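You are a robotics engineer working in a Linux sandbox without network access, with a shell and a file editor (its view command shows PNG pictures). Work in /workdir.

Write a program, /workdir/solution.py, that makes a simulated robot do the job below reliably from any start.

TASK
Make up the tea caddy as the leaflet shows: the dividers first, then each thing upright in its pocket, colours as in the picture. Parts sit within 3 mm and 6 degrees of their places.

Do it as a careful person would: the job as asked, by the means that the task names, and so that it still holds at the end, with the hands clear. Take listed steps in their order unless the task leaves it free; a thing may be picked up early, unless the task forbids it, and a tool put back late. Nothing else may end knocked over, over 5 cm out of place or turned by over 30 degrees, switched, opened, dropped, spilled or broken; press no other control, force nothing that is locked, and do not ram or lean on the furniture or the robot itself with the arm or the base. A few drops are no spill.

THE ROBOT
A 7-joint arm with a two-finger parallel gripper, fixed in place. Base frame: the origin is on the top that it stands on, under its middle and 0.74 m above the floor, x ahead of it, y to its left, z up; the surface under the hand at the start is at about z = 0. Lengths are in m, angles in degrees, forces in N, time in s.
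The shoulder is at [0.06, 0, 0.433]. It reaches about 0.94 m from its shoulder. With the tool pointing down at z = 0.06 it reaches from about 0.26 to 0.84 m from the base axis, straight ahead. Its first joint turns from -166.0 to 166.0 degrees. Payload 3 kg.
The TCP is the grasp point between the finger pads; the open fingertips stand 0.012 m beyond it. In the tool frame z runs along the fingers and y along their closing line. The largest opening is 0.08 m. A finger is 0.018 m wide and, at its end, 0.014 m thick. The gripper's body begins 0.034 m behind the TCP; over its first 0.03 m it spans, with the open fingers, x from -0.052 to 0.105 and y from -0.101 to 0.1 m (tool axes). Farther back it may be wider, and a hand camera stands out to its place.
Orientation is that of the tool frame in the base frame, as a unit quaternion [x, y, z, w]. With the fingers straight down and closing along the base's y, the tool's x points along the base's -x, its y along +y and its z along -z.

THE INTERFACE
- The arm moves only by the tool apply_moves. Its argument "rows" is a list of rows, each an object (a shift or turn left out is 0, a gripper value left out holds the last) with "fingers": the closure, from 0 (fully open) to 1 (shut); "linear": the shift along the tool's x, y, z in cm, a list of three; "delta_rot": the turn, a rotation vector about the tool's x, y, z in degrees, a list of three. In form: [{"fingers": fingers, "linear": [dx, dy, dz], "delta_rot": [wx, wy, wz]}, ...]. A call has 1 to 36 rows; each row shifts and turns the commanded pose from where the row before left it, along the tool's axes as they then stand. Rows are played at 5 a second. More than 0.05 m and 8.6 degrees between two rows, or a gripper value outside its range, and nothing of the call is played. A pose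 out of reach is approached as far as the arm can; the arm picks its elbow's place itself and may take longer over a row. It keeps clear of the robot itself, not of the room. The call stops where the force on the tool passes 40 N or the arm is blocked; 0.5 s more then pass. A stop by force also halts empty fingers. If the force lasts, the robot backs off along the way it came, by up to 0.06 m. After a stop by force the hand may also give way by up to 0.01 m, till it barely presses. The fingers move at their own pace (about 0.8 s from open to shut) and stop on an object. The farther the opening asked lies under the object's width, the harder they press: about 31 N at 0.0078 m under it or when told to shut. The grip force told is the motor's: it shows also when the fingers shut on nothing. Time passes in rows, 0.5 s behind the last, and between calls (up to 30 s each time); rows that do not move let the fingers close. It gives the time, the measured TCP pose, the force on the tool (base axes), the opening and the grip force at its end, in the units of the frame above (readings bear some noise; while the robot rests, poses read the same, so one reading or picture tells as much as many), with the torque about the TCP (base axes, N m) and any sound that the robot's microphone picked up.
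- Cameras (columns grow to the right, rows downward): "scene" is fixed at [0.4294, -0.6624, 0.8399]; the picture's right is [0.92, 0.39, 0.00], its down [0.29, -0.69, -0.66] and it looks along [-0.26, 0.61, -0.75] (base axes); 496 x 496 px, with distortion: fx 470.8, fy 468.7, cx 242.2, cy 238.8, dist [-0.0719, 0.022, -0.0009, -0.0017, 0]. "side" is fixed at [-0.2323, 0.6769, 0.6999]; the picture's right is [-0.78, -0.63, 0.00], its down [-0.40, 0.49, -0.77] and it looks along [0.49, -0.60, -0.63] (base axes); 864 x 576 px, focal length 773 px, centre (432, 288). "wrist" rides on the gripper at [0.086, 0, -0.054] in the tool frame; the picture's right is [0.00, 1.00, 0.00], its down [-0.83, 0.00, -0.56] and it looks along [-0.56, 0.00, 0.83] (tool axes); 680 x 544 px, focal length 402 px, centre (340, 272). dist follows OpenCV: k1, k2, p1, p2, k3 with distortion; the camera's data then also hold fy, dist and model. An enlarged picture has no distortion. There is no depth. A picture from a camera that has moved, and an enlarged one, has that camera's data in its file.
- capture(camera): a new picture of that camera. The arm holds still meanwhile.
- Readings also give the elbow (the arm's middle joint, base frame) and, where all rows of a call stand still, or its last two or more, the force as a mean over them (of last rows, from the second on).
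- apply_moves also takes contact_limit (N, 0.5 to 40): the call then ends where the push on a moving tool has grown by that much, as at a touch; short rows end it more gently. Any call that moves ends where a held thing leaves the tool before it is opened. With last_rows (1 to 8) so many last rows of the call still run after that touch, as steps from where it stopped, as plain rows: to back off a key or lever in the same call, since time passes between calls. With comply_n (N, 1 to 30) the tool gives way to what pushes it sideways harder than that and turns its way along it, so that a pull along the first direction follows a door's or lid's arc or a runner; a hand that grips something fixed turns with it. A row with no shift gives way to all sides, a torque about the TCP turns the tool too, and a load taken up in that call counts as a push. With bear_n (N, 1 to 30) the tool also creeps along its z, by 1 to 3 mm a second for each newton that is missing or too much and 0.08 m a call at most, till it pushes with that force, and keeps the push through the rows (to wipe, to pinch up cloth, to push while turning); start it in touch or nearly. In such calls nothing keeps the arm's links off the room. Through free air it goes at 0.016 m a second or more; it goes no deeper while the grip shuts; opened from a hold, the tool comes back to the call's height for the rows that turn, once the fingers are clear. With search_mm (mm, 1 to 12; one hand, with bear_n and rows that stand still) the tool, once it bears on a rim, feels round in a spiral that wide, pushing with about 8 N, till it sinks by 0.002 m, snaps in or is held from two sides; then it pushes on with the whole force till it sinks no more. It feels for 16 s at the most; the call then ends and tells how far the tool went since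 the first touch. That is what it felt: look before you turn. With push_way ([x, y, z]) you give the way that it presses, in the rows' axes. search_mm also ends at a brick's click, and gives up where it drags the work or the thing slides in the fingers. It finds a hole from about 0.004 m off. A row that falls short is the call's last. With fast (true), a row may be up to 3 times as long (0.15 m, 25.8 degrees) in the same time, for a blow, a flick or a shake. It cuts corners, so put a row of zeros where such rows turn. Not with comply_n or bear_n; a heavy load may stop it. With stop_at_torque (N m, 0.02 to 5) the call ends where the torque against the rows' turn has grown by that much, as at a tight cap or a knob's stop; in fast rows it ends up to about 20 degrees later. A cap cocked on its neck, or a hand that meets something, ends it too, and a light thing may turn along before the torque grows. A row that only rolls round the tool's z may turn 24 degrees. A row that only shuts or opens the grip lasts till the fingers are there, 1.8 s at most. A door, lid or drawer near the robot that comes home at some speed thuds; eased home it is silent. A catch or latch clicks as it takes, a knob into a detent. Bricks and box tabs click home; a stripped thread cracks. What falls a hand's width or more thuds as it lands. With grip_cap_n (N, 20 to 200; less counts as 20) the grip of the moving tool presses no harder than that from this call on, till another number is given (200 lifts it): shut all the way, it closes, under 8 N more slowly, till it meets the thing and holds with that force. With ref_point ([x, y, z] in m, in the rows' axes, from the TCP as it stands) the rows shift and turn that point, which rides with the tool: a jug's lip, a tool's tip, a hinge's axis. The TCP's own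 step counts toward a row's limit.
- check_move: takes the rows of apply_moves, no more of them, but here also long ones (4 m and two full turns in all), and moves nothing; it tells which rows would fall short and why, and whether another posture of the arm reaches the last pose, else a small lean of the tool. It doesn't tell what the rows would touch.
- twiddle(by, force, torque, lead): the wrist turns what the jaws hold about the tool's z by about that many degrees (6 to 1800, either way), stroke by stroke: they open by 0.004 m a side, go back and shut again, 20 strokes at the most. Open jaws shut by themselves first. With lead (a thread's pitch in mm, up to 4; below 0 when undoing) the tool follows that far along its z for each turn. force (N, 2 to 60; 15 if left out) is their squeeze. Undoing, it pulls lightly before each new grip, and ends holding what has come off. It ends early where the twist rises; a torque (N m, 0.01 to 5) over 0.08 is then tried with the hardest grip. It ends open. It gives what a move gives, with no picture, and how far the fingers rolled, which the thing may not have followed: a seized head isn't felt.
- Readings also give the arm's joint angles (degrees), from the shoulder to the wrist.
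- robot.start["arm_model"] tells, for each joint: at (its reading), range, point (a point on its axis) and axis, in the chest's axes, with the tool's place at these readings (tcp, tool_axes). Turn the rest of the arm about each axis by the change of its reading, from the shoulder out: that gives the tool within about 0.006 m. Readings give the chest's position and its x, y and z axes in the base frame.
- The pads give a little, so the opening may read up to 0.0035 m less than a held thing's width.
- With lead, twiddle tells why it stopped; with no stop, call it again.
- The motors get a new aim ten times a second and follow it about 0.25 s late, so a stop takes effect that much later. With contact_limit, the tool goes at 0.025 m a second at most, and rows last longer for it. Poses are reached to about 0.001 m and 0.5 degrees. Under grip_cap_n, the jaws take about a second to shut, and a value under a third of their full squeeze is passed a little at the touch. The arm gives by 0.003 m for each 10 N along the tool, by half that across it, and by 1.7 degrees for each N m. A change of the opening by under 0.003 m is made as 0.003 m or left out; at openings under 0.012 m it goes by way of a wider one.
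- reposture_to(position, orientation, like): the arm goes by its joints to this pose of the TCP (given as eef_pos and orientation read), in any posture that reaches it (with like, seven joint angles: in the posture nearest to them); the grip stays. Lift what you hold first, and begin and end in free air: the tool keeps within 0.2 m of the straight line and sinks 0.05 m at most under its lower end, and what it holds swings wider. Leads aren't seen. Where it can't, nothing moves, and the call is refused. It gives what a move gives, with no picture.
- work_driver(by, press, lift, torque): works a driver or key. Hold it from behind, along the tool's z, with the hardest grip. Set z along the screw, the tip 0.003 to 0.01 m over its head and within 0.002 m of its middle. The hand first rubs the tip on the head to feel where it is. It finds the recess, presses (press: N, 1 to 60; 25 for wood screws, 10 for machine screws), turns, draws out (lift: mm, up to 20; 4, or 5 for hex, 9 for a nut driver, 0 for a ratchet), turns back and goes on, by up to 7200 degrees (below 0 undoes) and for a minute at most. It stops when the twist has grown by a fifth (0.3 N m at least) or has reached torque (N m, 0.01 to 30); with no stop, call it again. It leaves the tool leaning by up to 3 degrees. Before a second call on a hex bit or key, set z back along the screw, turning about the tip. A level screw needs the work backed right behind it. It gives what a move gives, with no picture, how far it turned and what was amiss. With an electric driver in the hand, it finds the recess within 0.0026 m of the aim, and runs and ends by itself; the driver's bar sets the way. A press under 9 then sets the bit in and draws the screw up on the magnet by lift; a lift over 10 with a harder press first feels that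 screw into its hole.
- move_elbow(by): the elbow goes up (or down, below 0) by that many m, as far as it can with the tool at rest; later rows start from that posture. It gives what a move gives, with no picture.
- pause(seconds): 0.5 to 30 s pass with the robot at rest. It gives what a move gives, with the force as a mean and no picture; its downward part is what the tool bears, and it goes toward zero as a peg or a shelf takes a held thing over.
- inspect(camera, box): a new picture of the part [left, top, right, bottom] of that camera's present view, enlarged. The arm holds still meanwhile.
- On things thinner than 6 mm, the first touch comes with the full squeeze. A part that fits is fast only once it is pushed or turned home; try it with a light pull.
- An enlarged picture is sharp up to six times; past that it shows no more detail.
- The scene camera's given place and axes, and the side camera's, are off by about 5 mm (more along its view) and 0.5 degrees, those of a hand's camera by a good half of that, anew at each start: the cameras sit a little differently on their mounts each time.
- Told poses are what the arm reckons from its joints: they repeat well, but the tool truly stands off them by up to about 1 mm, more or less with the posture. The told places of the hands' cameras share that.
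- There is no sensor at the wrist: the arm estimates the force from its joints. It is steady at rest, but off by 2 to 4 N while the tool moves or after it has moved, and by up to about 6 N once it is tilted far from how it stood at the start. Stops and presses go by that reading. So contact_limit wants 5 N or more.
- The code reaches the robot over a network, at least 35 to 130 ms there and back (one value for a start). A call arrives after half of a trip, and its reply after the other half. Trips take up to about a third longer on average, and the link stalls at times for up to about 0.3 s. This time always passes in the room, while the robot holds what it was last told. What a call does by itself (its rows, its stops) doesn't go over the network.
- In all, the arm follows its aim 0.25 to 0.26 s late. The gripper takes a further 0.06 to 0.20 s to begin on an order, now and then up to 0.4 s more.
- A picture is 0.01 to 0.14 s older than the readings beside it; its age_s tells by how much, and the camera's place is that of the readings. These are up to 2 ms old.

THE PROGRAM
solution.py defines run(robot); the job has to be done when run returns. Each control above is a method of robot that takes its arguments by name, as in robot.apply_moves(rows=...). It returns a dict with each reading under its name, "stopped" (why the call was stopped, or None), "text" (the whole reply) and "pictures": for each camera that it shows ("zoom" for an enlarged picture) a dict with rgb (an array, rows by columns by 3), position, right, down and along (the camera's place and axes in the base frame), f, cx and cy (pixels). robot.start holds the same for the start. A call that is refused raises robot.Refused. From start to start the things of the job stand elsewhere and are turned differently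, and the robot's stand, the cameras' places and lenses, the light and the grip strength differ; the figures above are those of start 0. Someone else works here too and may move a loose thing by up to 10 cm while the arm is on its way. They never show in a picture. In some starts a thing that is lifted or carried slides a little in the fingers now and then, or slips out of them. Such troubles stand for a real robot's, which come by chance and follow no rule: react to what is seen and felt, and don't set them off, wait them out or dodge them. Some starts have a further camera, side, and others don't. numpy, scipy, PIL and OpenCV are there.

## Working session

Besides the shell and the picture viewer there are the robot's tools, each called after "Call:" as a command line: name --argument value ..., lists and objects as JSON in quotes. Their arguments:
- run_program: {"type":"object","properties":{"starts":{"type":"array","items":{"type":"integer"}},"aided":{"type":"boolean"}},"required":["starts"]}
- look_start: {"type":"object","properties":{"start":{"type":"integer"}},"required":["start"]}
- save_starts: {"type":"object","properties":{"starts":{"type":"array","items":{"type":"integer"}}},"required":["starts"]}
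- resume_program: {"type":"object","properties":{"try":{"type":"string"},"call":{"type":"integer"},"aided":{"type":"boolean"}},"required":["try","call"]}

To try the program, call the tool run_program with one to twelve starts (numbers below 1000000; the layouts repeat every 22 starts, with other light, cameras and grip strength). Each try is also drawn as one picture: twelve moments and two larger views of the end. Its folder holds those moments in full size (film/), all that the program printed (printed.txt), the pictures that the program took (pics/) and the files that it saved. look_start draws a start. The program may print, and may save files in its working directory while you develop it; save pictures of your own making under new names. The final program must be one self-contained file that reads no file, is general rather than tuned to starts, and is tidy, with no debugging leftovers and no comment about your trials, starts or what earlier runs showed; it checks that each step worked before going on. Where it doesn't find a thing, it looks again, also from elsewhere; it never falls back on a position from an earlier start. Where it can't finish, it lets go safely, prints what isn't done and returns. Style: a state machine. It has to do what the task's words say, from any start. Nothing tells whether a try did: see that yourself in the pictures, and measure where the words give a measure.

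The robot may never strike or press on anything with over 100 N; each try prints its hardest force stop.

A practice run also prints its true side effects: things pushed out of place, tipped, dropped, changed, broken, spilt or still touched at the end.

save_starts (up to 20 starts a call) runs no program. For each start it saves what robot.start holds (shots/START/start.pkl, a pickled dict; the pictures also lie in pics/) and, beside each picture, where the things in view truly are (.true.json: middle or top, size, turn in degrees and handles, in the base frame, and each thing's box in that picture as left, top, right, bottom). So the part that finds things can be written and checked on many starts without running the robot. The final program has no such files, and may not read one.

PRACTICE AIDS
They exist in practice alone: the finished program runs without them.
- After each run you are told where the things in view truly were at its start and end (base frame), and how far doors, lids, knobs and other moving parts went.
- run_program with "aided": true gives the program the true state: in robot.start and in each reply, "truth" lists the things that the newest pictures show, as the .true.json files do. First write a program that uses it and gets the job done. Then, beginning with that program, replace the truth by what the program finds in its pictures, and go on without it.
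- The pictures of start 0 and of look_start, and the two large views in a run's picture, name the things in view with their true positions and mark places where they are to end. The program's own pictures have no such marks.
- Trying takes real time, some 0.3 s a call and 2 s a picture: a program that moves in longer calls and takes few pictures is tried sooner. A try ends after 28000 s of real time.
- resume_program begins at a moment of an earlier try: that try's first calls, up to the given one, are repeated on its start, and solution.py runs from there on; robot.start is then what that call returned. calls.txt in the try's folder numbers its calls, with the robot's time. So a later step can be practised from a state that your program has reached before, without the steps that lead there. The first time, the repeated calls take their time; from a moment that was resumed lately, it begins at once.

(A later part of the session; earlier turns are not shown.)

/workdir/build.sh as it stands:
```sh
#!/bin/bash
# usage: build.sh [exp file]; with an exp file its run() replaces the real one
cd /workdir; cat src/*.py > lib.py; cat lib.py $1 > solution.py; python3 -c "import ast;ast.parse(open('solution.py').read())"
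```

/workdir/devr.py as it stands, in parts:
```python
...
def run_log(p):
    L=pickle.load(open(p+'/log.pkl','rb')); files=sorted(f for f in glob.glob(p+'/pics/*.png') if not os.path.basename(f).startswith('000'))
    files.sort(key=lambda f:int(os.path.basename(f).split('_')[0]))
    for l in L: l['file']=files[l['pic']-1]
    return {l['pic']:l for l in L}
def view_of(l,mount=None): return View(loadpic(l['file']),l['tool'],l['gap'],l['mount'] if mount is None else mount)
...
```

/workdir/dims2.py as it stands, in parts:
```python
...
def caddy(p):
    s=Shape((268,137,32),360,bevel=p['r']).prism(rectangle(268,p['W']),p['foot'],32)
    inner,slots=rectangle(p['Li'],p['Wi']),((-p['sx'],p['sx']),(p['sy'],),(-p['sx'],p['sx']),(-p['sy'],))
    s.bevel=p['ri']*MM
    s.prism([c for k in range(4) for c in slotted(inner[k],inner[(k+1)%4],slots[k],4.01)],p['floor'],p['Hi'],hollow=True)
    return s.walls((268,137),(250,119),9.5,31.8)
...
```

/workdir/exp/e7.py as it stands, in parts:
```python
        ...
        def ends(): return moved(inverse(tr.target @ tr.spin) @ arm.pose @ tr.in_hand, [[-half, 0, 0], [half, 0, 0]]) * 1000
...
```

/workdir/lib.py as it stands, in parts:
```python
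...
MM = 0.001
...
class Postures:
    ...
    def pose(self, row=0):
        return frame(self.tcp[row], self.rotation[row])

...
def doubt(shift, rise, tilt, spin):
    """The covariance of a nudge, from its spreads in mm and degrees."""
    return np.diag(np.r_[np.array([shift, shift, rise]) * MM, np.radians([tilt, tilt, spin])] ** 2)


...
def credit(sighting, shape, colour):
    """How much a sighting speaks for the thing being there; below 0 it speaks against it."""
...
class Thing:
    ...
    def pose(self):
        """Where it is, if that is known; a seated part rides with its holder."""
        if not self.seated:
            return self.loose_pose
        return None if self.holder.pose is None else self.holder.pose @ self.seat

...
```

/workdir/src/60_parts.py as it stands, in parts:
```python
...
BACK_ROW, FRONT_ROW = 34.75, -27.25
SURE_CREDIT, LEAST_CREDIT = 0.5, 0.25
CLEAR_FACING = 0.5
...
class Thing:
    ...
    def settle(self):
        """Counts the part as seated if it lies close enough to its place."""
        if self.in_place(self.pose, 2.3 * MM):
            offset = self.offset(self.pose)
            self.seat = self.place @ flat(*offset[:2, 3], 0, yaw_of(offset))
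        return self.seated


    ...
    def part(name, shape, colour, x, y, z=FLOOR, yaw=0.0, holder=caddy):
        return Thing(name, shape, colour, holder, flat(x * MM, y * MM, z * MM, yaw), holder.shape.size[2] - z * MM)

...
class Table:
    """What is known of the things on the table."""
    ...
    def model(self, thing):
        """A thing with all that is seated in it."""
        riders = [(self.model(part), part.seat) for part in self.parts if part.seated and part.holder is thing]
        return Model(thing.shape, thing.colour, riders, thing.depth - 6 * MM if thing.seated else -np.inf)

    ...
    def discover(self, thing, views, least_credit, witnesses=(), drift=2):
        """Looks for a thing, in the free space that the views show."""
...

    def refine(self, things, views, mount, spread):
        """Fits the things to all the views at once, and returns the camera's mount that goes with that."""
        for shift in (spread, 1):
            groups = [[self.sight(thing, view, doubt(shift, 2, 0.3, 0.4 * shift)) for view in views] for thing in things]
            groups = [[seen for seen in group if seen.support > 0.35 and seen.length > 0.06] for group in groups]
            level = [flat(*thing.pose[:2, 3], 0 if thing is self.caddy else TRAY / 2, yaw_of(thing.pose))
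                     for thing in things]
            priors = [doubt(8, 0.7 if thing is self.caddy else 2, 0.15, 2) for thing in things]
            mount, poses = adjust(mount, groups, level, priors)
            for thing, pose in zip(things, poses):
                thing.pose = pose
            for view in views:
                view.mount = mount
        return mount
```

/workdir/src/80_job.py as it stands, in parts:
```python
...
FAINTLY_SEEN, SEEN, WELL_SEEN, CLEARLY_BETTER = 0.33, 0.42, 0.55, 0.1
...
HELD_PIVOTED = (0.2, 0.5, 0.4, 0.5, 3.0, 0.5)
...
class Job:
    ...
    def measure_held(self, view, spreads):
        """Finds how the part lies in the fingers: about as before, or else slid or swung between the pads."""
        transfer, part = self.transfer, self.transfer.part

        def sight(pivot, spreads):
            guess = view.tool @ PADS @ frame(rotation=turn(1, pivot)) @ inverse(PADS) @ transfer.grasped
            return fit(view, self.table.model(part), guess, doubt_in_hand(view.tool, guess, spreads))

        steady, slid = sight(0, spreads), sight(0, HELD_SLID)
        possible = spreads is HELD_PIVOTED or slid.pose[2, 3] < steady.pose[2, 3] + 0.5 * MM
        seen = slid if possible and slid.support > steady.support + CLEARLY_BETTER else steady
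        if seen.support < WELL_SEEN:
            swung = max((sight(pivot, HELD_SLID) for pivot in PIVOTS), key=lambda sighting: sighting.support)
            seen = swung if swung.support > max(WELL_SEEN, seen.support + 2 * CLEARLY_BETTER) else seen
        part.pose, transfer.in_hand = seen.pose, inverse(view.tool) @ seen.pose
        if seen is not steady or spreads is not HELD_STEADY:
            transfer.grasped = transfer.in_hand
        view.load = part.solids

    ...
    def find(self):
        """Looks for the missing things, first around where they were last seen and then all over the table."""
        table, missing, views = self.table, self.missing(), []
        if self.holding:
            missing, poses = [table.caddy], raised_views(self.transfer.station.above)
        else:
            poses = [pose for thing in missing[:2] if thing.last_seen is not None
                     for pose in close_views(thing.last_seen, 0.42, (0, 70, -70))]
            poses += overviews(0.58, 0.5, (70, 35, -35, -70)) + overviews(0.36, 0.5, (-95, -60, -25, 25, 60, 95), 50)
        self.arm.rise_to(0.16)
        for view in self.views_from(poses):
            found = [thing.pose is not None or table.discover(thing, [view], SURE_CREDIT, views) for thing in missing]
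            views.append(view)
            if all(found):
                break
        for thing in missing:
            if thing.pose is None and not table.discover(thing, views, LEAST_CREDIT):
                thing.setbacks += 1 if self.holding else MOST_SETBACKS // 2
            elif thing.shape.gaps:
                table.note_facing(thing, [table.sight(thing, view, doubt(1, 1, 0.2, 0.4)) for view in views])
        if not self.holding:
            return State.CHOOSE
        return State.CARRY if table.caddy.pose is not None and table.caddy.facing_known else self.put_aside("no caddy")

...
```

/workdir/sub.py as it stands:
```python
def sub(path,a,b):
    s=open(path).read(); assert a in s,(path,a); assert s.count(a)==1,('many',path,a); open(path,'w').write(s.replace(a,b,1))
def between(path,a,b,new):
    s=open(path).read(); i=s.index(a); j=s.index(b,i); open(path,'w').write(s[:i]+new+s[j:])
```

```bash
cd /workdir && sed -n 322,330p runs/021_start12/printed.txt | cut -c1-190 | sed 's/  */ /g';  sed -n 342,362p runs/021_start12/printed.txt | cut -c1-190 | sed 's/  */ /g'; cat devr.py
```

```text
 seat [-0.56 1.07 0. 0. 0. 0. ]
CHOOSE left cup #454 t=616 cpu=81 
 plan right cup grip [ 0. 0. 65.] yaw 90 lean -0 cost 226 
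APPROACH right cup #454 t=616 cpu=86 
 p164 right cup sup [0.64 0.65] len 413 moved [-0.7 0.78 0.34 0. ] err [-0. 2.04 0.02] yaw 0.00 tilt 0.07/0
 p165 right cup sup [0.62 0.62] len 418 moved [ 0.17 0.01 -0.12 0. ] err [ 0.17 2.08 -0.1 ] yaw 0.00 tilt 0.03/0
GRASP right cup #460 t=631 cpu=86 
 p167 held sup [0.56 0.61] gap 55.1 d [-0.66 -0.51 0.24 -0.1 -0.3 0.15] err [0.76 2.04 0.01] yaw 0.00 tilt 0.17/0
 p168 held sup [0.54 0.54 0.17 0.22 0.59 0.39 0.15 0.07] gap 55.1 d [-0.62 -0.64 0.21 0. -0.32 0.15] err [0.39 2.73 0.07] yaw 0.00 tilt 0.18/0
right cup: not in its place
CHOOSE right cup #481 t=659 cpu=90 
 plan right cup grip [ 0. 0. 65.] yaw 120 lean -0 cost 197 
APPROACH right cup #481 t=659 cpu=93 
 p174 right cup sup [0.64 0.64] len 396 moved [-0.55 -0.07 0.11 -0. ] err [-0.4 1.88 0.2 ] yaw 0.00 tilt 0.06/0
 p175 right cup sup [0.59 0.59] len 354 moved [ 0.19 0.42 -0.18 -0. ] err [-0.23 2.31 0.02] yaw 0.00 tilt 0.02/0
GRASP right cup #487 t=668 cpu=94 
 p177 held sup [0.5 0.5 0.2 0.22 0.42 0.39 0.16 0.09] gap 55.6 d [-0.3 -0.46 -0.32 -0.2 -0.21 -0.11] err [-0.06 1.6 0.31] yaw 0.00 tilt 0.01/0
 p178 held sup [0.57 0.58] gap 55.6 d [-0.36 -0.41 -0.29 -0.24 -0.23 -0.11] err [-0.48 2.26 -0.37] yaw 0.00 tilt 0.40/0
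CARRY right cup #493 t=675 cpu=94 
ALIGN right cup #495 t=678 cpu=95 
 p179 held sup [0.51 0.53 0.2 0.25 0.5 0.31 0.24 0.18] gap 55.6 d [-0.39 -0.31 -0.29 -0.3 -0.23 -0.11] err [-0.66 1.7 -0.21] yaw 0.00 tilt 0.09/0
 p179 caddy sup [0.59 0.59] len 1884 moved [-0.11 0.02 -0.05 -0.02] err [-0.19 1.9 -0.29] yaw -0.26 tilt 0.17/0
 p180 held sup [0.55 0.56 0.2 0.25 0.43 0.38 0.25 0.2 ] gap 55.6 d [-0.4 -0.48 -0.27 -0.17 -0.23 -0.11] err [-0.43 2.33 0.11] yaw 0.00 tilt 0.39/0
 p180 caddy sup [0.61 0.61] len 966 moved [ 0.23 0.47 0.31 -0.15] err [0.07 2.38 0.02] yaw -0.41 tilt 0.13/0
INSERT right cup #499 t=682 cpu=97 
 #504 apply_moves stopped: stopped in row 11: touch z=0.0750 F=[1.7, -0.2, 0.5] gap=0.0556
 inserted [ 0.58 -0. 0.42 0.16 -0.27 0.12] F [1.7, -0.2, 0.5]
RELEASE right cup #504 t=689 cpu=97 
 p183 right cup sup [0.62 0.62] len 381 moved [-0.21 0.03 0.1 0. ] err [-0.88 1.73 -0.09] yaw 0.00 tilt 0.41/0
 p183 caddy sup [0.56 0.56] len 1993 moved [-0.28 -0.41 -0.21 0.15] err [-0.24 1.97 -0.2 ] yaw -0.25 tilt 0.16/0
from devv import *
import lib
def run_log(p):
    L=pickle.load(open(p+'/log.pkl','rb')); files=sorted(f for f in glob.glob(p+'/pics/*.png') if not os.path.basename(f).startswith('000'))
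    files.sort(key=lambda f:int(os.path.basename(f).split('_')[0]))
    for l in L: l['file']=files[l['pic']-1]
    return {l['pic']:l for l in L}
def view_of(l,mount=None): return View(loadpic(l['file']),l['tool'],l['gap'],l['mount'] if mount is None else mount)
SHAPES={t.name:t.shape for t in Table().things}
def things_of(l,held=True):
    T=[[n,SHAPES[n],P] for n,P in l['poses'].items() if P is not None]
    if l['in_hand'] is not None:
        for t in T:
            if t[0]==l['part']: t[2]=l['tool']@l['in_hand']
    return T
def show(p,pics,name='v/s.png',cols=2,draw=True,gain=0.6,crop=None,up=1):
    L=run_log(p); ims=[]
    for k in pics:
        v=view_of(L[k]); im=overlay(v,things_of(L[k]) if draw else [],gain,up)
        if crop: im=im[crop[1]*up:crop[3]*up,crop[0]*up:crop[2]*up]
        ims.append(im)
    grid(ims,cols,name,pics)
```

```bash
cd /workdir && python3 - <<'EOF'
from sub import sub, between
J='src/80_job.py'
sub(J,'''        possible = spreads is HELD_PIVOTED or slid.pose[2, 3] < steady.pose[2, 3] + 0.5 * MM
        seen = slid if possible and slid.support > steady.support + CLEARLY_BETTER else steady
''','''        likely = spreads is HELD_PIVOTED or slid.pose[2, 3] < steady.pose[2, 3] + 0.5 * MM
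        seen = slid if slid.support > steady.support + CLEARLY_BETTER * (1 if likely else 2.5) else steady
''')
EOF
./build.sh exp/trace.py; cat > ends.py <<'EOF'
# usage: python3 ends.py runs/NNN*  -> verdict from the folder's truth, if it keeps one
import sys,os
for d in sys.argv[1:]: print(d, os.listdir(d))
EOF
python3 ends.py runs/021_start3 runs/025*; tail -5 runs/021_start3/calls.txt
```

```text
runs/021_start3 ['film', 'calls.txt', 'solution.py', 'printed.txt', 'pics', 'log.pkl', 'film.png']
runs/025_start21 ['film', 'calls.txt', 'solution.py', 'printed.txt', 'film.png']
444 630.9 s apply_moves
445 631.1 s capture
446 635.4 s reposture_to
447 636.5 s apply_moves
448 636.6 s capture
```

Call:
run_program --starts '[16,17,18,19,20,43]' --aided true

```text
start 16: the program ran to its end; ended at 594 s after 455 calls; force stops 0; side effects: none; picture: runs/026_start16/film.png
truly, at the start (base frame, m): tea caddy middle [0.281, -0.055, 0.016], turned -83.0 degrees; long divider middle [0.39, 0.255, 0.015], turned -90.0 degrees; sugar pot lid middle [0.31, 0.185, 0.018], turned -90.0 degrees; short divider middle [0.34, 0.32, 0.015], turned -90.0 degrees; short divider middle [0.29, 0.32, 0.015], turned -90.0 degrees; purple coffee pod middle [0.19, -0.355, 0.02], turned -90.0 degrees; gold coffee pod middle [0.112, -0.355, 0.016], turned 178.0 degrees; teal coffee pod middle [0.334, -0.456, 0.02], turned 117.0 degrees; sugar pot middle [0.21, 0.185, 0.024], turned -90.0 degrees; pod block middle [0.21, 0.317, 0.021], turned -90.0 degrees; tea cup middle [0.273, -0.27, 0.035], turned -90.0 degrees; tea cup middle [0.262, -0.36, 0.035], turned -27.0 degrees; mint tea carton middle [0.265, -0.452, 0.036], turned 178.0 degrees; breakfast tea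 carton middle [0.37, -0.387, 0.036], turned -90.0 degrees; camomile tea carton middle [0.37, -0.259, 0.036], turned -90.0 degrees; jasmine tea carton middle [0.37, -0.323, 0.036], turned -90.0 degrees
truly, at the end (base frame, m): tea caddy middle [0.281, -0.055, 0.016], turned -83.0 degrees; long divider middle [0.288, -0.054, 0.021], turned -83.0 degrees; sugar pot lid middle [0.255, -0.057, 0.057], turned -82.0 degrees; short divider middle [0.273, 0.003, 0.021], turned 7.0 degrees; short divider middle [0.288, -0.112, 0.021], turned 7.0 degrees; purple coffee pod middle [0.315, -0.049, 0.044], turned -23.0 degrees; gold coffee pod middle [0.311, -0.014, 0.044], turned -85.0 degrees; teal coffee pod middle [0.32, -0.086, 0.044], turned -101.0 degrees; sugar pot middle [0.255, -0.058, 0.03], turned -82.0 degrees; pod block middle [0.315, -0.05, 0.027], turned -83.0 degrees; tea cup middle [0.243, 0.034, 0.041], turned 97.0 degrees; tea cup middle [0.266, -0.15, 0.041], turned 86.0 degrees; mint tea carton middle [0.326, -0.127, 0.042], turned -83.0 degrees; breakfast tea carton middle [0.302, 0.058, 0.042], turned -83.0 degrees; camomile tea carton middle [0.306, 0.027, 0.042], turned -83.0 degrees; jasmine tea carton middle [0.33, -0.159, 0.042], turned -82.0 degrees
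                                                                                                                                                                                                                                                                                                                                                                                                                                                                              
                                                                                                                                                                                                                                                                                                                                                                                                                                                                                                                                                                                                                                                                                                                                                                                                                                                                                                                                                                                                                                                                                                                                                                                                                                                                                                                                                                                                                                                                                                                                                                                                                                                                                                                                                                                                                                                                                                                                                                                                                 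                                                              

END calls 455 pics 160 t=594 cpu=90

start 17: the program ran to its end; ended at 665 s after 484 calls; force stops 0; side effects: none; picture: runs/026_start17/film.png
truly, at the start (base frame, m): tea caddy middle [0.272, -0.053, 0.016], turned -79.0 degrees; long divider middle [0.39, 0.255, 0.015], turned -90.0 degrees; sugar pot lid middle [0.31, 0.185, 0.018], turned -90.0 degrees; short divider middle [0.34, 0.32, 0.015], turned -90.0 degrees; short divider middle [0.29, 0.32, 0.015], turned -90.0 degrees; purple coffee pod middle [0.306, -0.468, 0.02], turned -78.0 degrees; gold coffee pod middle [0.384, -0.468, 0.02], turned 168.0 degrees; teal coffee pod middle [0.114, -0.471, 0.016], turned 157.0 degrees; sugar pot middle [0.21, 0.185, 0.024], turned -90.0 degrees; pod block middle [0.21, 0.317, 0.021], turned -90.0 degrees; tea cup middle [0.269, -0.258, 0.035], turned 24.0 degrees; tea cup middle [0.273, -0.36, 0.035], turned -90.0 degrees; mint tea carton middle [0.12, -0.392, 0.032], turned 137.0 degrees; breakfast tea carton middle [0.364, -0.406, 0.036], turned 114.0 degrees; camomile tea carton middle [0.37, -0.259, 0.036], turned -90.0 degrees; jasmine tea carton middle [0.37, -0.323, 0.036], turned -90.0 degrees
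truly, at the end (base frame, m): tea caddy middle [0.31, -0.046, 0.016], turned -79.0 degrees; long divider middle [0.317, -0.044, 0.021], turned -79.0 degrees; sugar pot lid middle [0.283, -0.05, 0.057], turned -79.0 degrees; short divider middle [0.299, 0.011, 0.021], turned 11.0 degrees; short divider middle [0.321, -0.103, 0.021], turned 11.0 degrees; purple coffee pod middle [0.345, -0.039, 0.044], turned 113.0 degrees; gold coffee pod middle [0.338, -0.004, 0.044], turned 149.0 degrees; teal coffee pod middle [0.352, -0.074, 0.044], turned -57.0 degrees; sugar pot middle [0.283, -0.051, 0.03], turned -79.0 degrees; pod block middle [0.345, -0.039, 0.027], turned -79.0 degrees; tea cup middle [0.265, 0.039, 0.041], turned -25.0 degrees; tea cup middle [0.301, -0.142, 0.041], turned 11.0 degrees; mint tea carton middle [0.358, -0.115, 0.042], turned 101.0 degrees; breakfast tea carton middle [0.323, 0.068, 0.042], turned 101.0 degrees; camomile tea carton middle [0.329, 0.036, 0.042], turned -79.0 degrees; jasmine tea carton middle [0.365, -0.146, 0.042], turned -79.0 degrees
                                                                                                                                                                                                                                                                                                                                                                                                                                                                              
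                                                                                                                                                                                                                                                                                                                                                                                                                                                                                                                                                                                                                                                                                                                                                                                                                                                                                                                                                                                                                                                                                                                                                                                                                                                                                                                                                                                                                                                                                                                                                                                                                                                                                                                                                                                                                                                                                                                                                                                                                                                                               

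END calls 484 pics 166 t=665 cpu=97

start 18: the program ran to its end; ended at 622 s after 472 calls; force stops 0; side effects: none; picture: runs/026_start18/film.png
truly, at the start (base frame, m): tea caddy middle [0.295, 0.05, 0.016], turned -91.0 degrees; long divider middle [0.39, 0.355, 0.015], turned -90.0 degrees; sugar pot lid middle [0.31, 0.285, 0.018], turned -90.0 degrees; short divider middle [0.34, 0.42, 0.015], turned -90.0 degrees; short divider middle [0.29, 0.42, 0.015], turned -90.0 degrees; purple coffee pod middle [0.207, -0.315, 0.02], turned -103.0 degrees; gold coffee pod middle [0.245, -0.373, 0.02], turned 122.0 degrees; teal coffee pod middle [0.177, -0.376, 0.02], turned -2.0 degrees; sugar pot middle [0.21, 0.285, 0.024], turned -90.0 degrees; pod block middle [0.21, 0.417, 0.021], turned -90.0 degrees; tea cup middle [0.239, -0.166, 0.035], turned -11.0 degrees; tea cup middle [0.296, -0.264, 0.035], turned -70.0 degrees; mint tea carton middle [0.343, -0.355, 0.036], turned 39.0 degrees; breakfast tea carton middle [0.37, -0.287, 0.036], turned -90.0 degrees; camomile tea carton middle [0.37, -0.159, 0.036], turned -90.0 degrees; jasmine tea carton middle [0.37, -0.223, 0.036], turned -90.0 degrees
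truly, at the end (base frame, m): tea caddy middle [0.295, 0.05, 0.016], turned -91.0 degrees; long divider middle [0.303, 0.05, 0.021], turned -91.0 degrees; sugar pot lid middle [0.269, 0.05, 0.057], turned -90.0 degrees; short divider middle [0.296, 0.108, 0.021], turned -1.0 degrees; short divider middle [0.295, -0.007, 0.021], turned -1.0 degrees; purple coffee pod middle [0.331, 0.051, 0.044], turned -14.0 degrees; gold coffee pod middle [0.332, 0.087, 0.044], turned -13.0 degrees; teal coffee pod middle [0.331, 0.016, 0.044], turned 162.0 degrees; sugar pot middle [0.269, 0.051, 0.03], turned 90.0 degrees; pod block middle [0.331, 0.05, 0.027], turned -91.0 degrees; tea cup middle [0.269, 0.144, 0.041], turned 63.0 degrees; tea cup middle [0.266, -0.042, 0.041], turned -146.0 degrees; mint tea carton middle [0.33, -0.026, 0.042], turned -91.0 degrees; breakfast tea carton middle [0.331, 0.159, 0.042], turned 89.0 degrees; camomile tea carton middle [0.331, 0.126, 0.042], turned -91.0 degrees; jasmine tea carton middle [0.329, -0.059, 0.042], turned 89.0 degrees
                                                                                                                                                                                                                                                                                                                                                                                                                                                                              
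                                                                                                                                                                                                                                                                                                                                                                                                                                                                                                                                                                                                                                                                                                                                                                                                                                                                                                                                                                                                                                                                                                                                                                                                                                                                                                                                                                                                                                                                                                                                                                                                                                                                                                                                                                                                                                                                                                                                                                                                                                                                               

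END calls 472 pics 170 t=622 cpu=89

start 19: the program ran to its end; ended at 633 s after 476 calls; force stops 0; side effects: none; picture: runs/026_start19/film.png
truly, at the start (base frame, m): tea caddy middle [0.252, 0.144, 0.016], turned -86.0 degrees; long divider middle [0.386, 0.465, 0.015], turned -87.0 degrees; sugar pot lid middle [0.309, 0.391, 0.018], turned -87.0 degrees; short divider middle [0.333, 0.528, 0.015], turned -87.0 degrees; short divider middle [0.283, 0.525, 0.015], turned -87.0 degrees; purple coffee pod middle [0.112, -0.231, 0.016], turned -85.0 degrees; gold coffee pod middle [0.178, -0.241, 0.02], turned 116.0 degrees; teal coffee pod middle [0.3, -0.232, 0.02], turned -51.0 degrees; sugar pot middle [0.209, 0.387, 0.024], turned -87.0 degrees; pod block middle [0.203, 0.519, 0.021], turned -87.0 degrees; tea cup middle [0.238, -0.058, 0.035], turned 114.0 degrees; tea cup middle [0.273, -0.16, 0.035], turned -90.0 degrees; mint tea carton middle [0.362, -0.238, 0.036], turned -33.0 degrees; breakfast tea carton middle [0.239, -0.264, 0.036], turned -166.0 degrees; camomile tea carton middle [0.37, -0.059, 0.036], turned -90.0 degrees; jasmine tea carton middle [0.37, -0.123, 0.036], turned -90.0 degrees
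truly, at the end (base frame, m): tea caddy middle [0.289, 0.148, 0.016], turned -85.0 degrees; long divider middle [0.297, 0.149, 0.021], turned 95.0 degrees; sugar pot lid middle [0.263, 0.146, 0.057], turned -86.0 degrees; short divider middle [0.295, 0.09, 0.021], turned 5.0 degrees; short divider middle [0.284, 0.206, 0.021], turned 5.0 degrees; purple coffee pod middle [0.324, 0.151, 0.044], turned -27.0 degrees; gold coffee pod middle [0.321, 0.186, 0.044], turned -179.0 degrees; teal coffee pod middle [0.326, 0.116, 0.044], turned 44.0 degrees; sugar pot middle [0.263, 0.146, 0.03], turned -86.0 degrees; pod block middle [0.324, 0.151, 0.027], turned -85.0 degrees; tea cup middle [0.254, 0.239, 0.041], turned -106.0 degrees; tea cup middle [0.27, 0.054, 0.041], turned -10.0 degrees; mint tea carton middle [0.33, 0.075, 0.042], turned -86.0 degrees; breakfast tea carton middle [0.315, 0.26, 0.042], turned -85.0 degrees; camomile tea carton middle [0.318, 0.227, 0.042], turned -85.0 degrees; jasmine tea carton middle [0.332, 0.043, 0.042], turned -86.0 degrees
                                                                                                                                                                                                                                                                                                                                                                                                                                                                              
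                                                                                                                                                                                                                                                                                                                                                                                                                                                                                                                                                                                                                                                                                                                                                                                                                                                                                                                                                                                                                                                                                                                                                                                                                                                                                                                                                                                                                                                                                                                                                                                                                                                                                                                                                                                                                                                                                                                                                                                                                                                                               

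END calls 476 pics 165 t=633 cpu=89

start 20: the program ran to its end; ended at 655 s after 502 calls; force stops 0; side effects: none; picture: runs/026_start20/film.png
truly, at the start (base frame, m): tea caddy middle [0.267, 0.145, 0.016], turned -95.0 degrees; long divider middle [0.389, 0.451, 0.015], turned -90.0 degrees; sugar pot lid middle [0.309, 0.381, 0.018], turned -90.0 degrees; short divider middle [0.34, 0.516, 0.015], turned -90.0 degrees; short divider middle [0.29, 0.517, 0.015], turned -90.0 degrees; purple coffee pod middle [0.209, -0.194, 0.02], turned -174.0 degrees; gold coffee pod middle [0.369, -0.195, 0.02], turned 138.0 degrees; teal coffee pod middle [0.115, -0.216, 0.016], turned -18.0 degrees; sugar pot middle [0.209, 0.382, 0.024], turned -90.0 degrees; pod block middle [0.21, 0.514, 0.021], turned -90.0 degrees; tea cup middle [0.273, -0.07, 0.035], turned -90.0 degrees; tea cup middle [0.273, -0.16, 0.035], turned -90.0 degrees; mint tea carton middle [0.37, -0.251, 0.036], turned -90.0 degrees; breakfast tea carton middle [0.276, -0.263, 0.036], turned -110.0 degrees; camomile tea carton middle [0.37, -0.059, 0.036], turned -90.0 degrees; jasmine tea carton middle [0.37, -0.123, 0.036], turned -90.0 degrees
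truly, at the end (base frame, m): tea caddy middle [0.307, 0.142, 0.016], turned -95.0 degrees; long divider middle [0.314, 0.142, 0.021], turned -95.0 degrees; sugar pot lid middle [0.281, 0.145, 0.057], turned -95.0 degrees; short divider middle [0.302, 0.084, 0.021], turned -5.0 degrees; short divider middle [0.312, 0.2, 0.021], turned -5.0 degrees; purple coffee pod middle [0.341, 0.139, 0.044], turned -134.0 degrees; gold coffee pod middle [0.344, 0.174, 0.044], turned 163.0 degrees; teal coffee pod middle [0.337, 0.105, 0.044], turned 127.0 degrees; sugar pot middle [0.281, 0.145, 0.03], turned -95.0 degrees; pod block middle [0.34, 0.139, 0.027], turned 85.0 degrees; tea cup middle [0.288, 0.238, 0.041], turned 25.0 degrees; tea cup middle [0.272, 0.052, 0.041], turned -35.0 degrees; mint tea carton middle [0.335, 0.064, 0.042], turned -95.0 degrees; breakfast tea carton middle [0.351, 0.248, 0.042], turned -95.0 degrees; camomile tea carton middle [0.348, 0.217, 0.042], turned -95.0 degrees; jasmine tea carton middle [0.331, 0.031, 0.042], turned -95.0 degrees
                                                                                                                                                                                                                                                                                                                                                                                                                                                                              
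                                                                                                                                                                                                                                                                                                                                                                                                                                                                                                                                                                                                                                                                                                                                                                                                                                                                                                                                                                                                                                                                                                                                                                                                                                                                                                                                                                                                                                                                                                                                                                                                                                                                                                                                                                                                                                                                                                                                                                                                                                                                               

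END calls 502 pics 176 t=655 cpu=93

start 43: the program ran to its end; ended at 677 s after 499 calls; force stops 0; side effects: none; picture: runs/026_start43/film.png
truly, at the start (base frame, m): tea caddy middle [0.308, -0.085, 0.016], turned 45.0 degrees; long divider middle [0.598, 0.046, 0.015], turned -135.0 degrees; sugar pot lid middle [0.491, 0.053, 0.018], turned -135.0 degrees; short divider middle [0.608, 0.127, 0.015], turned -135.0 degrees; short divider middle [0.573, 0.163, 0.015], turned -135.0 degrees; purple coffee pod middle [-0.004, -0.288, 0.02], turned -55.0 degrees; gold coffee pod middle [0.036, -0.38, 0.02], turned 52.0 degrees; teal coffee pod middle [-0.051, -0.22, 0.016], turned 164.0 degrees; sugar pot middle [0.421, 0.124, 0.024], turned -135.0 degrees; pod block middle [0.514, 0.217, 0.021], turned -135.0 degrees; tea cup middle [0.157, -0.235, 0.035], turned 118.0 degrees; tea cup middle [0.086, -0.329, 0.035], turned -29.0 degrees; mint tea carton middle [0.084, -0.439, 0.036], turned -135.0 degrees; breakfast tea carton middle [0.129, -0.394, 0.036], turned -135.0 degrees; camomile tea carton middle [0.22, -0.303, 0.036], turned -135.0 degrees; jasmine tea carton middle [0.175, -0.349, 0.036], turned -135.0 degrees
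truly, at the end (base frame, m): tea caddy middle [0.308, -0.085, 0.016], turned 45.0 degrees; long divider middle [0.303, -0.08, 0.021], turned 45.0 degrees; sugar pot lid middle [0.328, -0.105, 0.057], turned -134.0 degrees; short divider middle [0.349, -0.044, 0.021], turned 135.0 degrees; short divider middle [0.268, -0.126, 0.021], turned 135.0 degrees; purple coffee pod middle [0.284, -0.062, 0.044], turned 49.0 degrees; gold coffee pod middle [0.258, -0.087, 0.044], turned 8.0 degrees; teal coffee pod middle [0.309, -0.035, 0.044], turned -76.0 degrees; sugar pot middle [0.328, -0.105, 0.03], turned 46.0 degrees; pod block middle [0.284, -0.061, 0.027], turned 45.0 degrees; tea cup middle [0.262, -0.17, 0.041], turned 164.0 degrees; tea cup middle [0.393, -0.038, 0.041], turned 63.0 degrees; mint tea carton middle [0.337, -0.007, 0.042], turned 45.0 degrees; breakfast tea carton middle [0.207, -0.138, 0.042], turned -135.0 degrees; camomile tea carton middle [0.229, -0.115, 0.042], turned -134.0 degrees; jasmine tea carton middle [0.361, 0.017, 0.042], turned 45.0 degrees
                                                                                                                                                                                                                                                                                                                                                                                                                                                                              
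                                                                                                                                                                                                                                                                                                                                                                                                                                                                                                                                                                                                                                                                                                                                                                                                                                                                                                                                                                                                                                                                                                                                                                                                                                                                                                                                                                                                                                                                                                                                                                                                                                                                                                                                                                                                                                                                                                                                                                                                                                                                               

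END calls 499 pics 174 t=677 cpu=87
```

```bash
cd /workdir && rm ends.py; python3 summ.py runs/026* | grep -v "caddy sup \[0.4" | cut -c1-190
```

```text
== runs/026_start16
   ALIGN yellow carton #266 |  p94 held sup [0.32 0.33 0.42 0.19 0.25 0.33 0.14 0.18] gap 47.2 d [-1.22 0.02 0.28 0.07 -0.07 -0.35] err [ 0.16 -2.19 -0.97] yaw 0.78 tilt 0.26/0 was [-1.15, 0
   The tea caddy is made up. 
   FINAL OK worst 1.8 
   END calls 455 pics 160 t=594 cpu=90 refused 6
== runs/026_start17
   plan caddy grip [ 0. 64. 32.] yaw 180 lean 12 cost 196 spot
   SLIDE caddy #37 t=79 cpu=33
   ALIGN gold pod #208 |  p69 held sup [0.74 0.86] gap 32.1 d [-0.31 -0.63 -0.22 0.38 -1.86 -0.05] err [-0.84 -1.02 -0.74] yaw 0.00 tilt 2.24/0 was [-0.26, -0.56, -0.13, 0.19, 0.23, -0.07]
   ALIGN green carton #355 |  p120 held sup [0.4 0.41 0.43 0.24 0.4 0.41 0.17 0.19] gap 47.5 d [-0.76 -0.6 0.04 0.21 -0.1 0.06] err [-0.41 0.68 -1.25] yaw 0.05 tilt 0.22/0 was [-0.75, -0.55,
   GRASP lid #400 |  p138 held sup [0.81 0.83] gap 17.0 d [ 0.97 -0.23 -0.38 0.17 0.25 -0.33] err [-1.3 -1.04 -0.03] yaw 0.45 tilt 0.07/0 was [0.36, -0.29, -0.45, 0.2, 0.32, -0.24]
   ALIGN right cup #462 |  p159 held sup [0.52 0.63] gap 56.4 d [-1.33 -0.06 0.29 -0.2 -1.56 -0.15] err [-1.16 -0.29 -0.59] yaw 0.00 tilt 1.23/0 was [-0.45, 0.0, -0.11, -0.22, -0.41, -0.16]
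   The tea caddy is made up. 
   FINAL OK worst 1.2 
   END calls 484 pics 166 t=665 cpu=97 refused 12
== runs/026_start18
   INSERT green carton #327 |  p121 held sup [0.54 0.55 0.42 0.3 0.54 0.54 0.18 0.19] gap 47.1 d [ 2.98 -0.43 -0.33 0.17 3.44 0.1 ] err [ 0.95 -1.91 -1.62] yaw 0.19 tilt 3.09/3 was [-0.19, -
   INSERT green carton #327 circles 1.2@19.8 1.8@19.8 2.4@19.2 3.0@18.6
   The tea caddy is made up. 
   FINAL BAD teal pod 2.8 mm 0 deg tilt 0 worst 2.8 
   END calls 472 pics 170 t=622 cpu=89 refused 4
== runs/026_start19
   plan caddy grip [ 0. 64. 32.] yaw 360 lean 12 cost 136 spot
   SLIDE caddy #32 t=71 cpu=27
   GRASP right divider #106 |  p37 held sup [0.63 0.79] gap 4.7 d [-0.26 0.24 2.54 0.18 -1.08 -0.08] err [ 0.81 -1.22 -1.22] yaw -0.39 tilt 1.20/1 was [0.27, 0.36, -0.14, -0.11, 0.11, -0.08]
   ALIGN right divider #115 |  p38 held sup [0.65 0.82] gap 4.3 d [-0.85 0.03 5.14 0.74 -3.14 -0.09] err [ 0.51 -0.85 -1.13] yaw -0.30 tilt 2.25/2 was [-0.26, 0.24, 2.54, 0.18, -1.08, -0.08]
   ALIGN pod block #143 |  p48 held sup [0.19 0.68] gap 38.2 d [-2.45 0.34 5.04 0.1 -1.88 -0.22] err [ 0.59 -1.01 -1.54] yaw -0.29 tilt 1.75/1 was [-0.39, 0.42, 0.17, -0.09, -0.24, -0.2]
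   GRASP teal pod #214 |  p76 held sup [0.22 0.22 0.13 0.16 0.21 0.18 0.16 0.19] gap 32.0 d [-0.11 0.3 -0.19 0.13 0.07 -0.16] err [-0.17 -1.36 -0.8 ] yaw 0.00 tilt 0.02/0 was None
   The tea caddy is made up. 
   FINAL OK worst 1.2 
   END calls 476 pics 165 t=633 cpu=89 refused 8
== runs/026_start20
   plan caddy grip [ 0. 64. 32.] yaw 360 lean 12 cost 210 spot
   SLIDE caddy #32 t=74 cpu=29
   INSERT long divider #59 circles 1.2@19.8
   ALIGN right divider #116 |  p40 held sup [0.66 0.9 ] gap 4.2 d [-0.17 -0.72 1.67 1.47 -1.28 -0.17] err [-0.42 2.05 -0.63] yaw 0.00 tilt 1.89/1 was [0.1, -0.27, 0.22, 0.26, 0.0, -0.14]
   APPROACH pod block #128 |  p45 pod block sup [0.1 0.11] len 515 moved [0. 0. 0. 0.] err [-30.92 0.04 -1.32] yaw -0.31 tilt 0.11/0
   APPROACH pod block #128 > pod block: not where it was 
   FIND  #137 t=198 cpu=38
   GRASP pod block #150 | #155 apply_moves stopped: stopped in row 4: the held thing left the tool; the commanded pose is now the measured one z=0.1050 F=[1.0, 0.5, -0.1] gap=0.0000
   GRASP pod block #150 > pod block: it did not come up 
   FIND  #157 t=221 cpu=39
   ALIGN pod block #179 |  p59 held sup [0.15 0.62] gap 37.8 d [ 2.22 0.06 6.03 -0.21 1.2 -0.02] err [-0.35 0.62 -1.43] yaw -0.25 tilt 1.72/2 was [-0.25, -0.17, 0.05, 0.03, -0.27, -0.14]
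   GRASP gold pod #225 |  p77 held sup [0.25 0.27 0.19 0.13 0.21 0.27 0.23 0.3 ] gap 32.2 d [-0.96 -0.3 0.46 0.27 0.05 -0.01] err [-0.18 1.7 -0.98] yaw 0.00 tilt 0.00/0 was None
    insp sugar pot sup 0.66 len 406 off [-1.73 1.46 2.43 1.02 0.79 -0.21]
    insp sugar pot sup 0.71 len 407 off [-2.24 1.58 1.57 1.2 0.64 -0.18]
   The tea caddy is made up. 
   FINAL OK worst 2.1 
   END calls 502 pics 176 t=655 cpu=93 refused 4
== runs/026_start43
   teal pod None
   FIND  #23 t=30 cpu=25
   APPROACH purple pod #154 |  p55 purple pod sup [0.06 0.11] len 99 moved [0. 0. 0. 0.] err [-94.08 -31.62 -1.25] yaw 0.00 tilt 0.01/0
   APPROACH purple pod #154 > purple pod: not where it was 
   FIND  #163 t=241 cpu=42
   ALIGN red carton #270 |  p94 held sup [0.66 0.9 ] gap 30.4 d [ 0.35 0.04 1.05 -0.23 0.88 0.02] err [-0.71 -0.63 -2.91] yaw -0.28 tilt 0.71/0 was [-0.07, -0.11, 0.05, -0.19, 0.1, 0.13]
   ALIGN yellow carton #299 |  p104 held sup [0.36 0.38 0.32 0.35 0.41 0.37 0.21 0.18] gap 47.3 d [-0.47 -0.48 0.05 0.31 0.05 0.07] err [-0.07 0.37 -2.35] yaw -0.23 tilt 0.29/0 was [-0.36, -
   ALIGN green carton #359 |  p123 caddy sup [0.6 0.61] len 1363 moved [ 1.37 2.26 -0.47 0.09] err [ 1.33 0.32 -0.91] yaw 0.62 tilt 0.24/0
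   INSERT green carton #363 circles 1.2@19.8
   GRASP sugar pot #380 | #381 apply_moves stopped: stopped in row 6: touch z=0.0448 F=[0.7, 1.2, -0.2] gap=0.0563
   GRASP sugar pot #380 > sugar pot: the fingers were stopped beside it 
   APPROACH right cup #463 |  p162 right cup sup [0.63 0.74] len 412 moved [ 0.56 0.7 -3.63 0. ] err [-0.18 -0.67 -0.66] yaw 0.00 tilt 0.12/0
   The tea caddy is made up. 
   FINAL OK worst 1.7 
   END calls 499 pics 174 t=677 cpu=87 refused 3
```

```bash
cd /workdir && python3 - <<'EOF'
import pickle,numpy as np
for run,name,lo,hi in (('runs/026_start20','pod block',44,58),('runs/021_start13','tea cup',150,185)):
    L=pickle.load(open(run+'/log.pkl','rb')); last=None
    for e in L:
        if lo<=e['pic']<=hi:
            t=[(x['centre'],x['yaw'],x['tilt']) for x in e['truth'] if x['name']==name]
            if t!=last: print(e['pic'],e['call'],round(e['gap']*1000,1),e['tool'][:3,3].round(3),e['part'],t)
            last=t
EOF
grep -h -B3 -A2 "left the tool" runs/0[12]*/printed.txt | cut -c1-200 | sed 's/  */ /g'
```

```text
44 133 56.0 [0.208 0.515 0.131] pod block [([0.21, 0.514, 0.021], -90.0, 0)]
45 135 56.0 [0.209 0.515 0.061] pod block [([0.24, 0.515, 0.021], -90.0, 0)]
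52 161 56.3 [0.257 0.554 0.327] None [([0.238, 0.513, 0.021], -91.0, 0)]
58 176 38.1 [0.237 0.514 0.13 ] pod block [([0.238, 0.513, 0.112], -91.0, 0)]
150 423 35.8 [0.291 0.153 0.129] lid [([0.244, -0.051, 0.035], 44.0, 0), ([0.273, -0.16, 0.035], -90.0, 0)]
161 451 70.1 [ 0.245 -0.052  0.09 ] left cup [([0.198, -0.094, 0.035], 44.0, 0), ([0.273, -0.16, 0.035], -90.0, 0)]
169 476 55.4 [ 0.198 -0.093  0.16 ] left cup [([0.197, -0.093, 0.126], 39.0, 0), ([0.273, -0.16, 0.035], -90.0, 0)]
170 480 55.4 [0.285 0.246 0.16 ] left cup [([0.284, 0.246, 0.126], -121.0, 1), ([0.273, -0.16, 0.035], -90.0, 0)]
171 483 55.4 [0.286 0.247 0.101] left cup [([0.285, 0.247, 0.067], -121.0, 1), ([0.273, -0.16, 0.035], -90.0, 0)]
174 491 64.3 [0.286 0.246 0.161] left cup [([0.285, 0.246, 0.041], -122.0, 0), ([0.273, -0.16, 0.035], -90.0, 0)]
179 509 69.8 [ 0.329 -0.192  0.327] None [([0.285, 0.246, 0.041], -122.0, 0), ([0.275, -0.16, 0.035], -91.0, 0)]
184 523 56.3 [ 0.275 -0.159  0.068] right cup [([0.285, 0.246, 0.041], -122.0, 0), ([0.274, -0.16, 0.035], -91.0, 0)]
185 525 56.3 [ 0.276 -0.159  0.16 ] right cup [([0.285, 0.246, 0.041], -122.0, 0), ([0.275, -0.16, 0.127], -92.0, 0)]
 p176 right cup sup [0.52 0.52] len 418 moved [ 0.32 0.63 -1.09 0. ] err [ 0.97 0.3 -0.64] yaw 0.00 tilt 0.08/0
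GRASP right cup #498 t=672 cpu=94 
 p178 held sup [0.49 0.54 0.11 0.17 0.53 0.34 0.14 0.09] gap 56.3 d [-1.1 0.04 0.04 -0.15 -0.22 0.2 ] err [ 0.69 0.42 -0.91] yaw 0.00 tilt 0.30/0
 #503 apply_moves stopped: stopped in row 4: the held thing left the tool; the commanded pose is now the measured one z=0.1393 F=[-0.6, 0.7, 0.7] gap=0.0000
right cup: it did not come up
CHOOSE right cup #505 t=680 cpu=95 
--
{'eef_pos': [-0.0505, -0.2205, 0.0321], 'finger_gap': 0.048, 'grasp_force': 0.1, 'wrist_force': [0.8, -1.3, -1.3]}
ask 32.5 t 279.0 gap 0.0319 force 38.9 [0.4, -0.7, -1.4] [-0.0505, -0.2204, 0.0325] stopped in row 2: the held thing left the tool; the commanded pose is now the measured one
 open t 280.2 gap 0.0418 force 0.0 [0.5, -0.9, -1.3] [-0.0505, -0.2204, 0.0325] None
ask 31.5 t 281.4 gap 0.0323 force 20.2 [0.5, -0.9, -1.2] [-0.0505, -0.2206, 0.0329] None
--
 p49 pod block sup [0.7 0.7] len 528 moved [ 0.2 0.21 0.23 -0.06] err [-0.48 0.64 -1.11] yaw -0.37 tilt 0.12/0
GRASP pod block #150 t=214 cpu=39 
 p51 held sup [0.59 0.61] gap 38.1 d [-0.78 0.02 -0.27 -0.16 -0.11 -0.04] err [-0.5 0.75 -1.02] yaw -0.41 tilt 0.27/0
 #155 apply_moves stopped: stopped in row 4: the held thing left the tool; the commanded pose is now the measured one z=0.1050 F=[1.0, 0.5, -0.1] gap=0.0000
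pod block: it did not come up
CHOOSE pod block #157 t=221 cpu=39 
```

```bash
cd /workdir && python3 - <<'EOF'
from sub import sub, between
P='src/60_parts.py'
sub(P,'''    def refine(self, things, views, mount, spread):''','''    def recognise(self, part, view):
        """Whether a lost part shows about in its own place after all."""
        if part.holder is None or not (part.holder.seated or part.holder is self.caddy) or part.holder.pose is None:
            return False
        seen = self.sight(part, view, doubt(2.5, 1.5, 1.5, 2.5), part.holder.pose @ part.place)
        if credit(seen, part.shape, part.colour) > FAIR_CREDIT:
            part.pose = seen.pose
            part.settle()
        return part.pose is not None

    def refine(self, things, views, mount, spread):''')
sub(P,'''SURE_CREDIT, LEAST_CREDIT = 0.5, 0.25''','''SURE_CREDIT, LEAST_CREDIT, FAIR_CREDIT = 0.5, 0.25, 0.15''')
J='src/80_job.py'
sub(J,'''            found = [thing.pose is not None or table.discover(thing, [view], SURE_CREDIT, views) for thing in missing]
''','''            found = [thing.pose is not None or table.recognise(thing, view)
                     or table.discover(thing, [view], SURE_CREDIT, views) for thing in missing]
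''')
EOF
./build.sh exp/trace.py; python3 - <<'EOF'
# false-positive / true-positive test of recognise on logged views
from devr import *
import collections
res=collections.defaultdict(list)
for run in ('runs/026_start16','runs/026_start43','runs/026_start20'):
    L=run_log(run)
    for k,l in L.items():
        if l['in_hand'] is not None or l['tool'][2,3]<0.12 or k%2: continue
        T=Table(); 
        for t in T.things: t.loose_pose=l['poses'].get(t.name)
        if T.caddy.pose is None: continue
        for p in T.parts:
            if p.pose is not None and (p.holder is T.caddy or p.holder.seated): p.settle()
        v=view_of(l)
        for p in T.parts:
            if not (p.holder is T.caddy or p.holder.seated) or p.pose is None: continue
            if T.model(p).riders: continue
            was=p.seated; keep=(p.loose_pose,p.seat); p.loose_pose=p.seat=None
            seen=T.sight(p,v,doubt(2.5,1.5,1.5,2.5),p.holder.pose@p.place)
            c=credit(seen,p.shape,p.colour)
            if seen.length>0: res[(p.name.split()[-1],was)].append(c)
            p.loose_pose,p.seat=keep
for k in sorted(res): print(k,len(res[k]),np.quantile(res[k],[0,.25,.5,.75,.95,1]).round(2))
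EOF
```

```text
('block', False) 4 [-0.35 -0.35 -0.31 -0.24 -0.19 -0.18]
('block', True) 1 [0.08 0.08 0.08 0.08 0.08 0.08]
('carton', False) 31 [-0.35 -0.35 -0.18 -0.   -0.    0.  ]
('carton', True) 43 [0.   0.13 0.32 0.45 0.57 0.62]
('cup', False) 31 [-0.34 -0.29 -0.2  -0.   -0.    0.  ]
('cup', True) 13 [0.   0.19 0.25 0.33 0.39 0.4 ]
('divider', False) 11 [-0.35 -0.35 -0.35 -0.34 -0.28 -0.27]
('divider', True) 53 [-0.08  0.05  0.24  0.41  0.54  0.55]
('lid', True) 9 [0.32 0.39 0.41 0.49 0.52 0.52]
('pod', True) 20 [-0.35  0.13  0.42  0.59  0.63  0.63]
('pot', False) 7 [-0.33 -0.29 -0.14 -0.12 -0.11 -0.11]
```

Call:
run_program --starts '[110,111,112,113,114,115,116,117,118,119,120,121]' --aided true

```text
start 110: the program ran to its end; ended at 614 s after 464 calls; force stops 0; side effects: none; picture: runs/027_start110/film.png
truly, at the start (base frame, m): tea caddy middle [0.282, 0.048, 0.016], turned -87.0 degrees; long divider middle [0.39, 0.355, 0.015], turned -90.0 degrees; sugar pot lid middle [0.31, 0.285, 0.018], turned -90.0 degrees; short divider middle [0.34, 0.42, 0.015], turned -90.0 degrees; short divider middle [0.29, 0.42, 0.015], turned -90.0 degrees; purple coffee pod middle [0.375, -0.364, 0.02], turned 89.0 degrees; gold coffee pod middle [0.102, -0.414, 0.016], turned -68.0 degrees; teal coffee pod middle [0.134, -0.297, 0.016], turned -96.0 degrees; sugar pot middle [0.21, 0.285, 0.024], turned -90.0 degrees; pod block middle [0.21, 0.417, 0.021], turned -90.0 degrees; tea cup middle [0.269, -0.15, 0.035], turned -18.0 degrees; tea cup middle [0.273, -0.26, 0.035], turned -90.0 degrees; mint tea carton middle [0.276, -0.336, 0.036], turned 84.0 degrees; breakfast tea carton middle [0.188, -0.327, 0.036], turned -164.0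 degrees; camomile tea carton middle [0.37, -0.159, 0.036], turned -90.0 degrees; jasmine tea carton middle [0.37, -0.223, 0.036], turned -90.0 degrees
truly, at the end (base frame, m): tea caddy middle [0.282, 0.048, 0.016], turned -87.0 degrees; long divider middle [0.29, 0.048, 0.021], turned -87.0 degrees; sugar pot lid middle [0.255, 0.047, 0.057], turned 93.0 degrees; short divider middle [0.28, 0.106, 0.021], turned 3.0 degrees; short divider middle [0.285, -0.01, 0.021], turned 3.0 degrees; purple coffee pod middle [0.319, 0.049, 0.044], turned 47.0 degrees; gold coffee pod middle [0.316, 0.084, 0.044], turned -6.0 degrees; teal coffee pod middle [0.319, 0.015, 0.044], turned -4.0 degrees; sugar pot middle [0.255, 0.047, 0.03], turned -87.0 degrees; pod block middle [0.318, 0.05, 0.027], turned -87.0 degrees; tea cup middle [0.25, 0.139, 0.041], turned -16.0 degrees; tea cup middle [0.26, -0.046, 0.041], turned 138.0 degrees; mint tea carton middle [0.321, -0.027, 0.042], turned 93.0 degrees; breakfast tea carton middle [0.311, 0.159, 0.042], turned -87.0 degrees; camomile tea carton middle [0.313, 0.127, 0.042], turned -87.0 degrees; jasmine tea carton middle [0.323, -0.058, 0.042], turned -87.0 degrees
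                                                                                                                                                                                                                                                                                                                                                                                                                                                                              
                                                                                                                                                                                                                                                                                                                                                                                                                                                                                                                                                                                                                                                                                                                                                                                                                                                                                                                                                                                                                                                                                                                                                                                                                                                                                                                                                                                                                                                                                                                                                                                                                                                                                                                                                                                                                                                                                                                                                                                                                 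                                                              

END calls 464 pics 160 t=614 cpu=88

start 111: the program ran to its end; ended at 631 s after 470 calls; force stops 0; side effects: none; picture: runs/027_start111/film.png
truly, at the start (base frame, m): tea caddy middle [0.288, 0.046, 0.016], turned -85.0 degrees; long divider middle [0.39, 0.355, 0.015], turned -90.0 degrees; sugar pot lid middle [0.31, 0.285, 0.018], turned -90.0 degrees; short divider middle [0.34, 0.42, 0.015], turned -90.0 degrees; short divider middle [0.29, 0.42, 0.015], turned -90.0 degrees; purple coffee pod middle [0.242, -0.357, 0.02], turned 14.0 degrees; gold coffee pod middle [0.114, -0.304, 0.016], turned -79.0 degrees; teal coffee pod middle [0.298, -0.363, 0.02], turned 75.0 degrees; sugar pot middle [0.21, 0.285, 0.024], turned -90.0 degrees; pod block middle [0.21, 0.417, 0.021], turned -90.0 degrees; tea cup middle [0.245, -0.183, 0.035], turned 75.0 degrees; tea cup middle [0.273, -0.26, 0.035], turned -90.0 degrees; mint tea carton middle [0.37, -0.351, 0.036], turned -90.0 degrees; breakfast tea carton middle [0.335, -0.295, 0.036], turned 14.0 degrees; camomile tea carton middle [0.37, -0.159, 0.036], turned -90.0 degrees; jasmine tea carton middle [0.37, -0.223, 0.036], turned -90.0 degrees
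truly, at the end (base frame, m): tea caddy middle [0.288, 0.046, 0.016], turned -85.0 degrees; long divider middle [0.296, 0.046, 0.021], turned -85.0 degrees; sugar pot lid middle [0.41, 0.17, 0.02], turned -75.0 degrees; short divider middle [0.284, 0.104, 0.021], turned 5.0 degrees; short divider middle [0.293, -0.011, 0.021], turned 5.0 degrees; purple coffee pod middle [0.324, 0.05, 0.044], turned -162.0 degrees; gold coffee pod middle [0.321, 0.085, 0.044], turned 150.0 degrees; teal coffee pod middle [0.326, 0.014, 0.044], turned -176.0 degrees; sugar pot middle [0.262, 0.044, 0.03], turned -85.0 degrees; pod block middle [0.323, 0.049, 0.027], turned -85.0 degrees; tea cup middle [0.253, 0.136, 0.041], turned 110.0 degrees; tea cup middle [0.267, -0.049, 0.041], turned -145.0 degrees; mint tea carton middle [0.329, -0.027, 0.042], turned -85.0 degrees; breakfast tea carton middle [0.314, 0.158, 0.042], turned -85.0 degrees; camomile tea carton middle [0.317, 0.126, 0.042], turned -85.0 degrees; jasmine tea carton middle [0.332, -0.059, 0.042], turned 95.0 degrees
                                                                                                                                                                                                                                                                                                                                                                                                                                                                              
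                                                                                                                                                                                                                                                                                                                                                                                                                                                                                                                                                                                                                                                                                                                                                                                                                                                                                                                                                                                                                                                                                                                                                                                                                                                                                                                                                                                                                                                                                                                                                                                                                                                                                                                                                                                                                                                                                                                                                                                                                                                                               

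END calls 470 pics 157 t=631 cpu=89

start 112: the program ran to its end; ended at 734 s after 545 calls; force stops 0; side effects: none; picture: runs/027_start112/film.png
truly, at the start (base frame, m): tea caddy middle [0.241, 0.161, 0.016], turned -88.0 degrees; long divider middle [0.386, 0.471, 0.015], turned -87.0 degrees; sugar pot lid middle [0.31, 0.388, 0.018], turned -111.0 degrees; short divider middle [0.333, 0.533, 0.015], turned -87.0 degrees; short divider middle [0.283, 0.531, 0.015], turned -87.0 degrees; purple coffee pod middle [0.11, -0.192, 0.016], turned 124.0 degrees; gold coffee pod middle [0.186, -0.216, 0.02], turned -30.0 degrees; teal coffee pod middle [0.257, -0.264, 0.02], turned -141.0 degrees; sugar pot middle [0.21, 0.392, 0.024], turned -87.0 degrees; pod block middle [0.204, 0.524, 0.021], turned -87.0 degrees; tea cup middle [0.282, -0.047, 0.035], turned 20.0 degrees; tea cup middle [0.298, -0.173, 0.035], turned 9.0 degrees; mint tea carton middle [0.321, -0.244, 0.036], turned 0.0 degrees; breakfast tea carton middle [0.37, -0.187, 0.036], turned -90.0 degrees; camomile tea carton middle [0.37, -0.059, 0.036], turned -90.0 degrees; jasmine tea carton middle [0.37, -0.123, 0.036], turned -90.0 degrees
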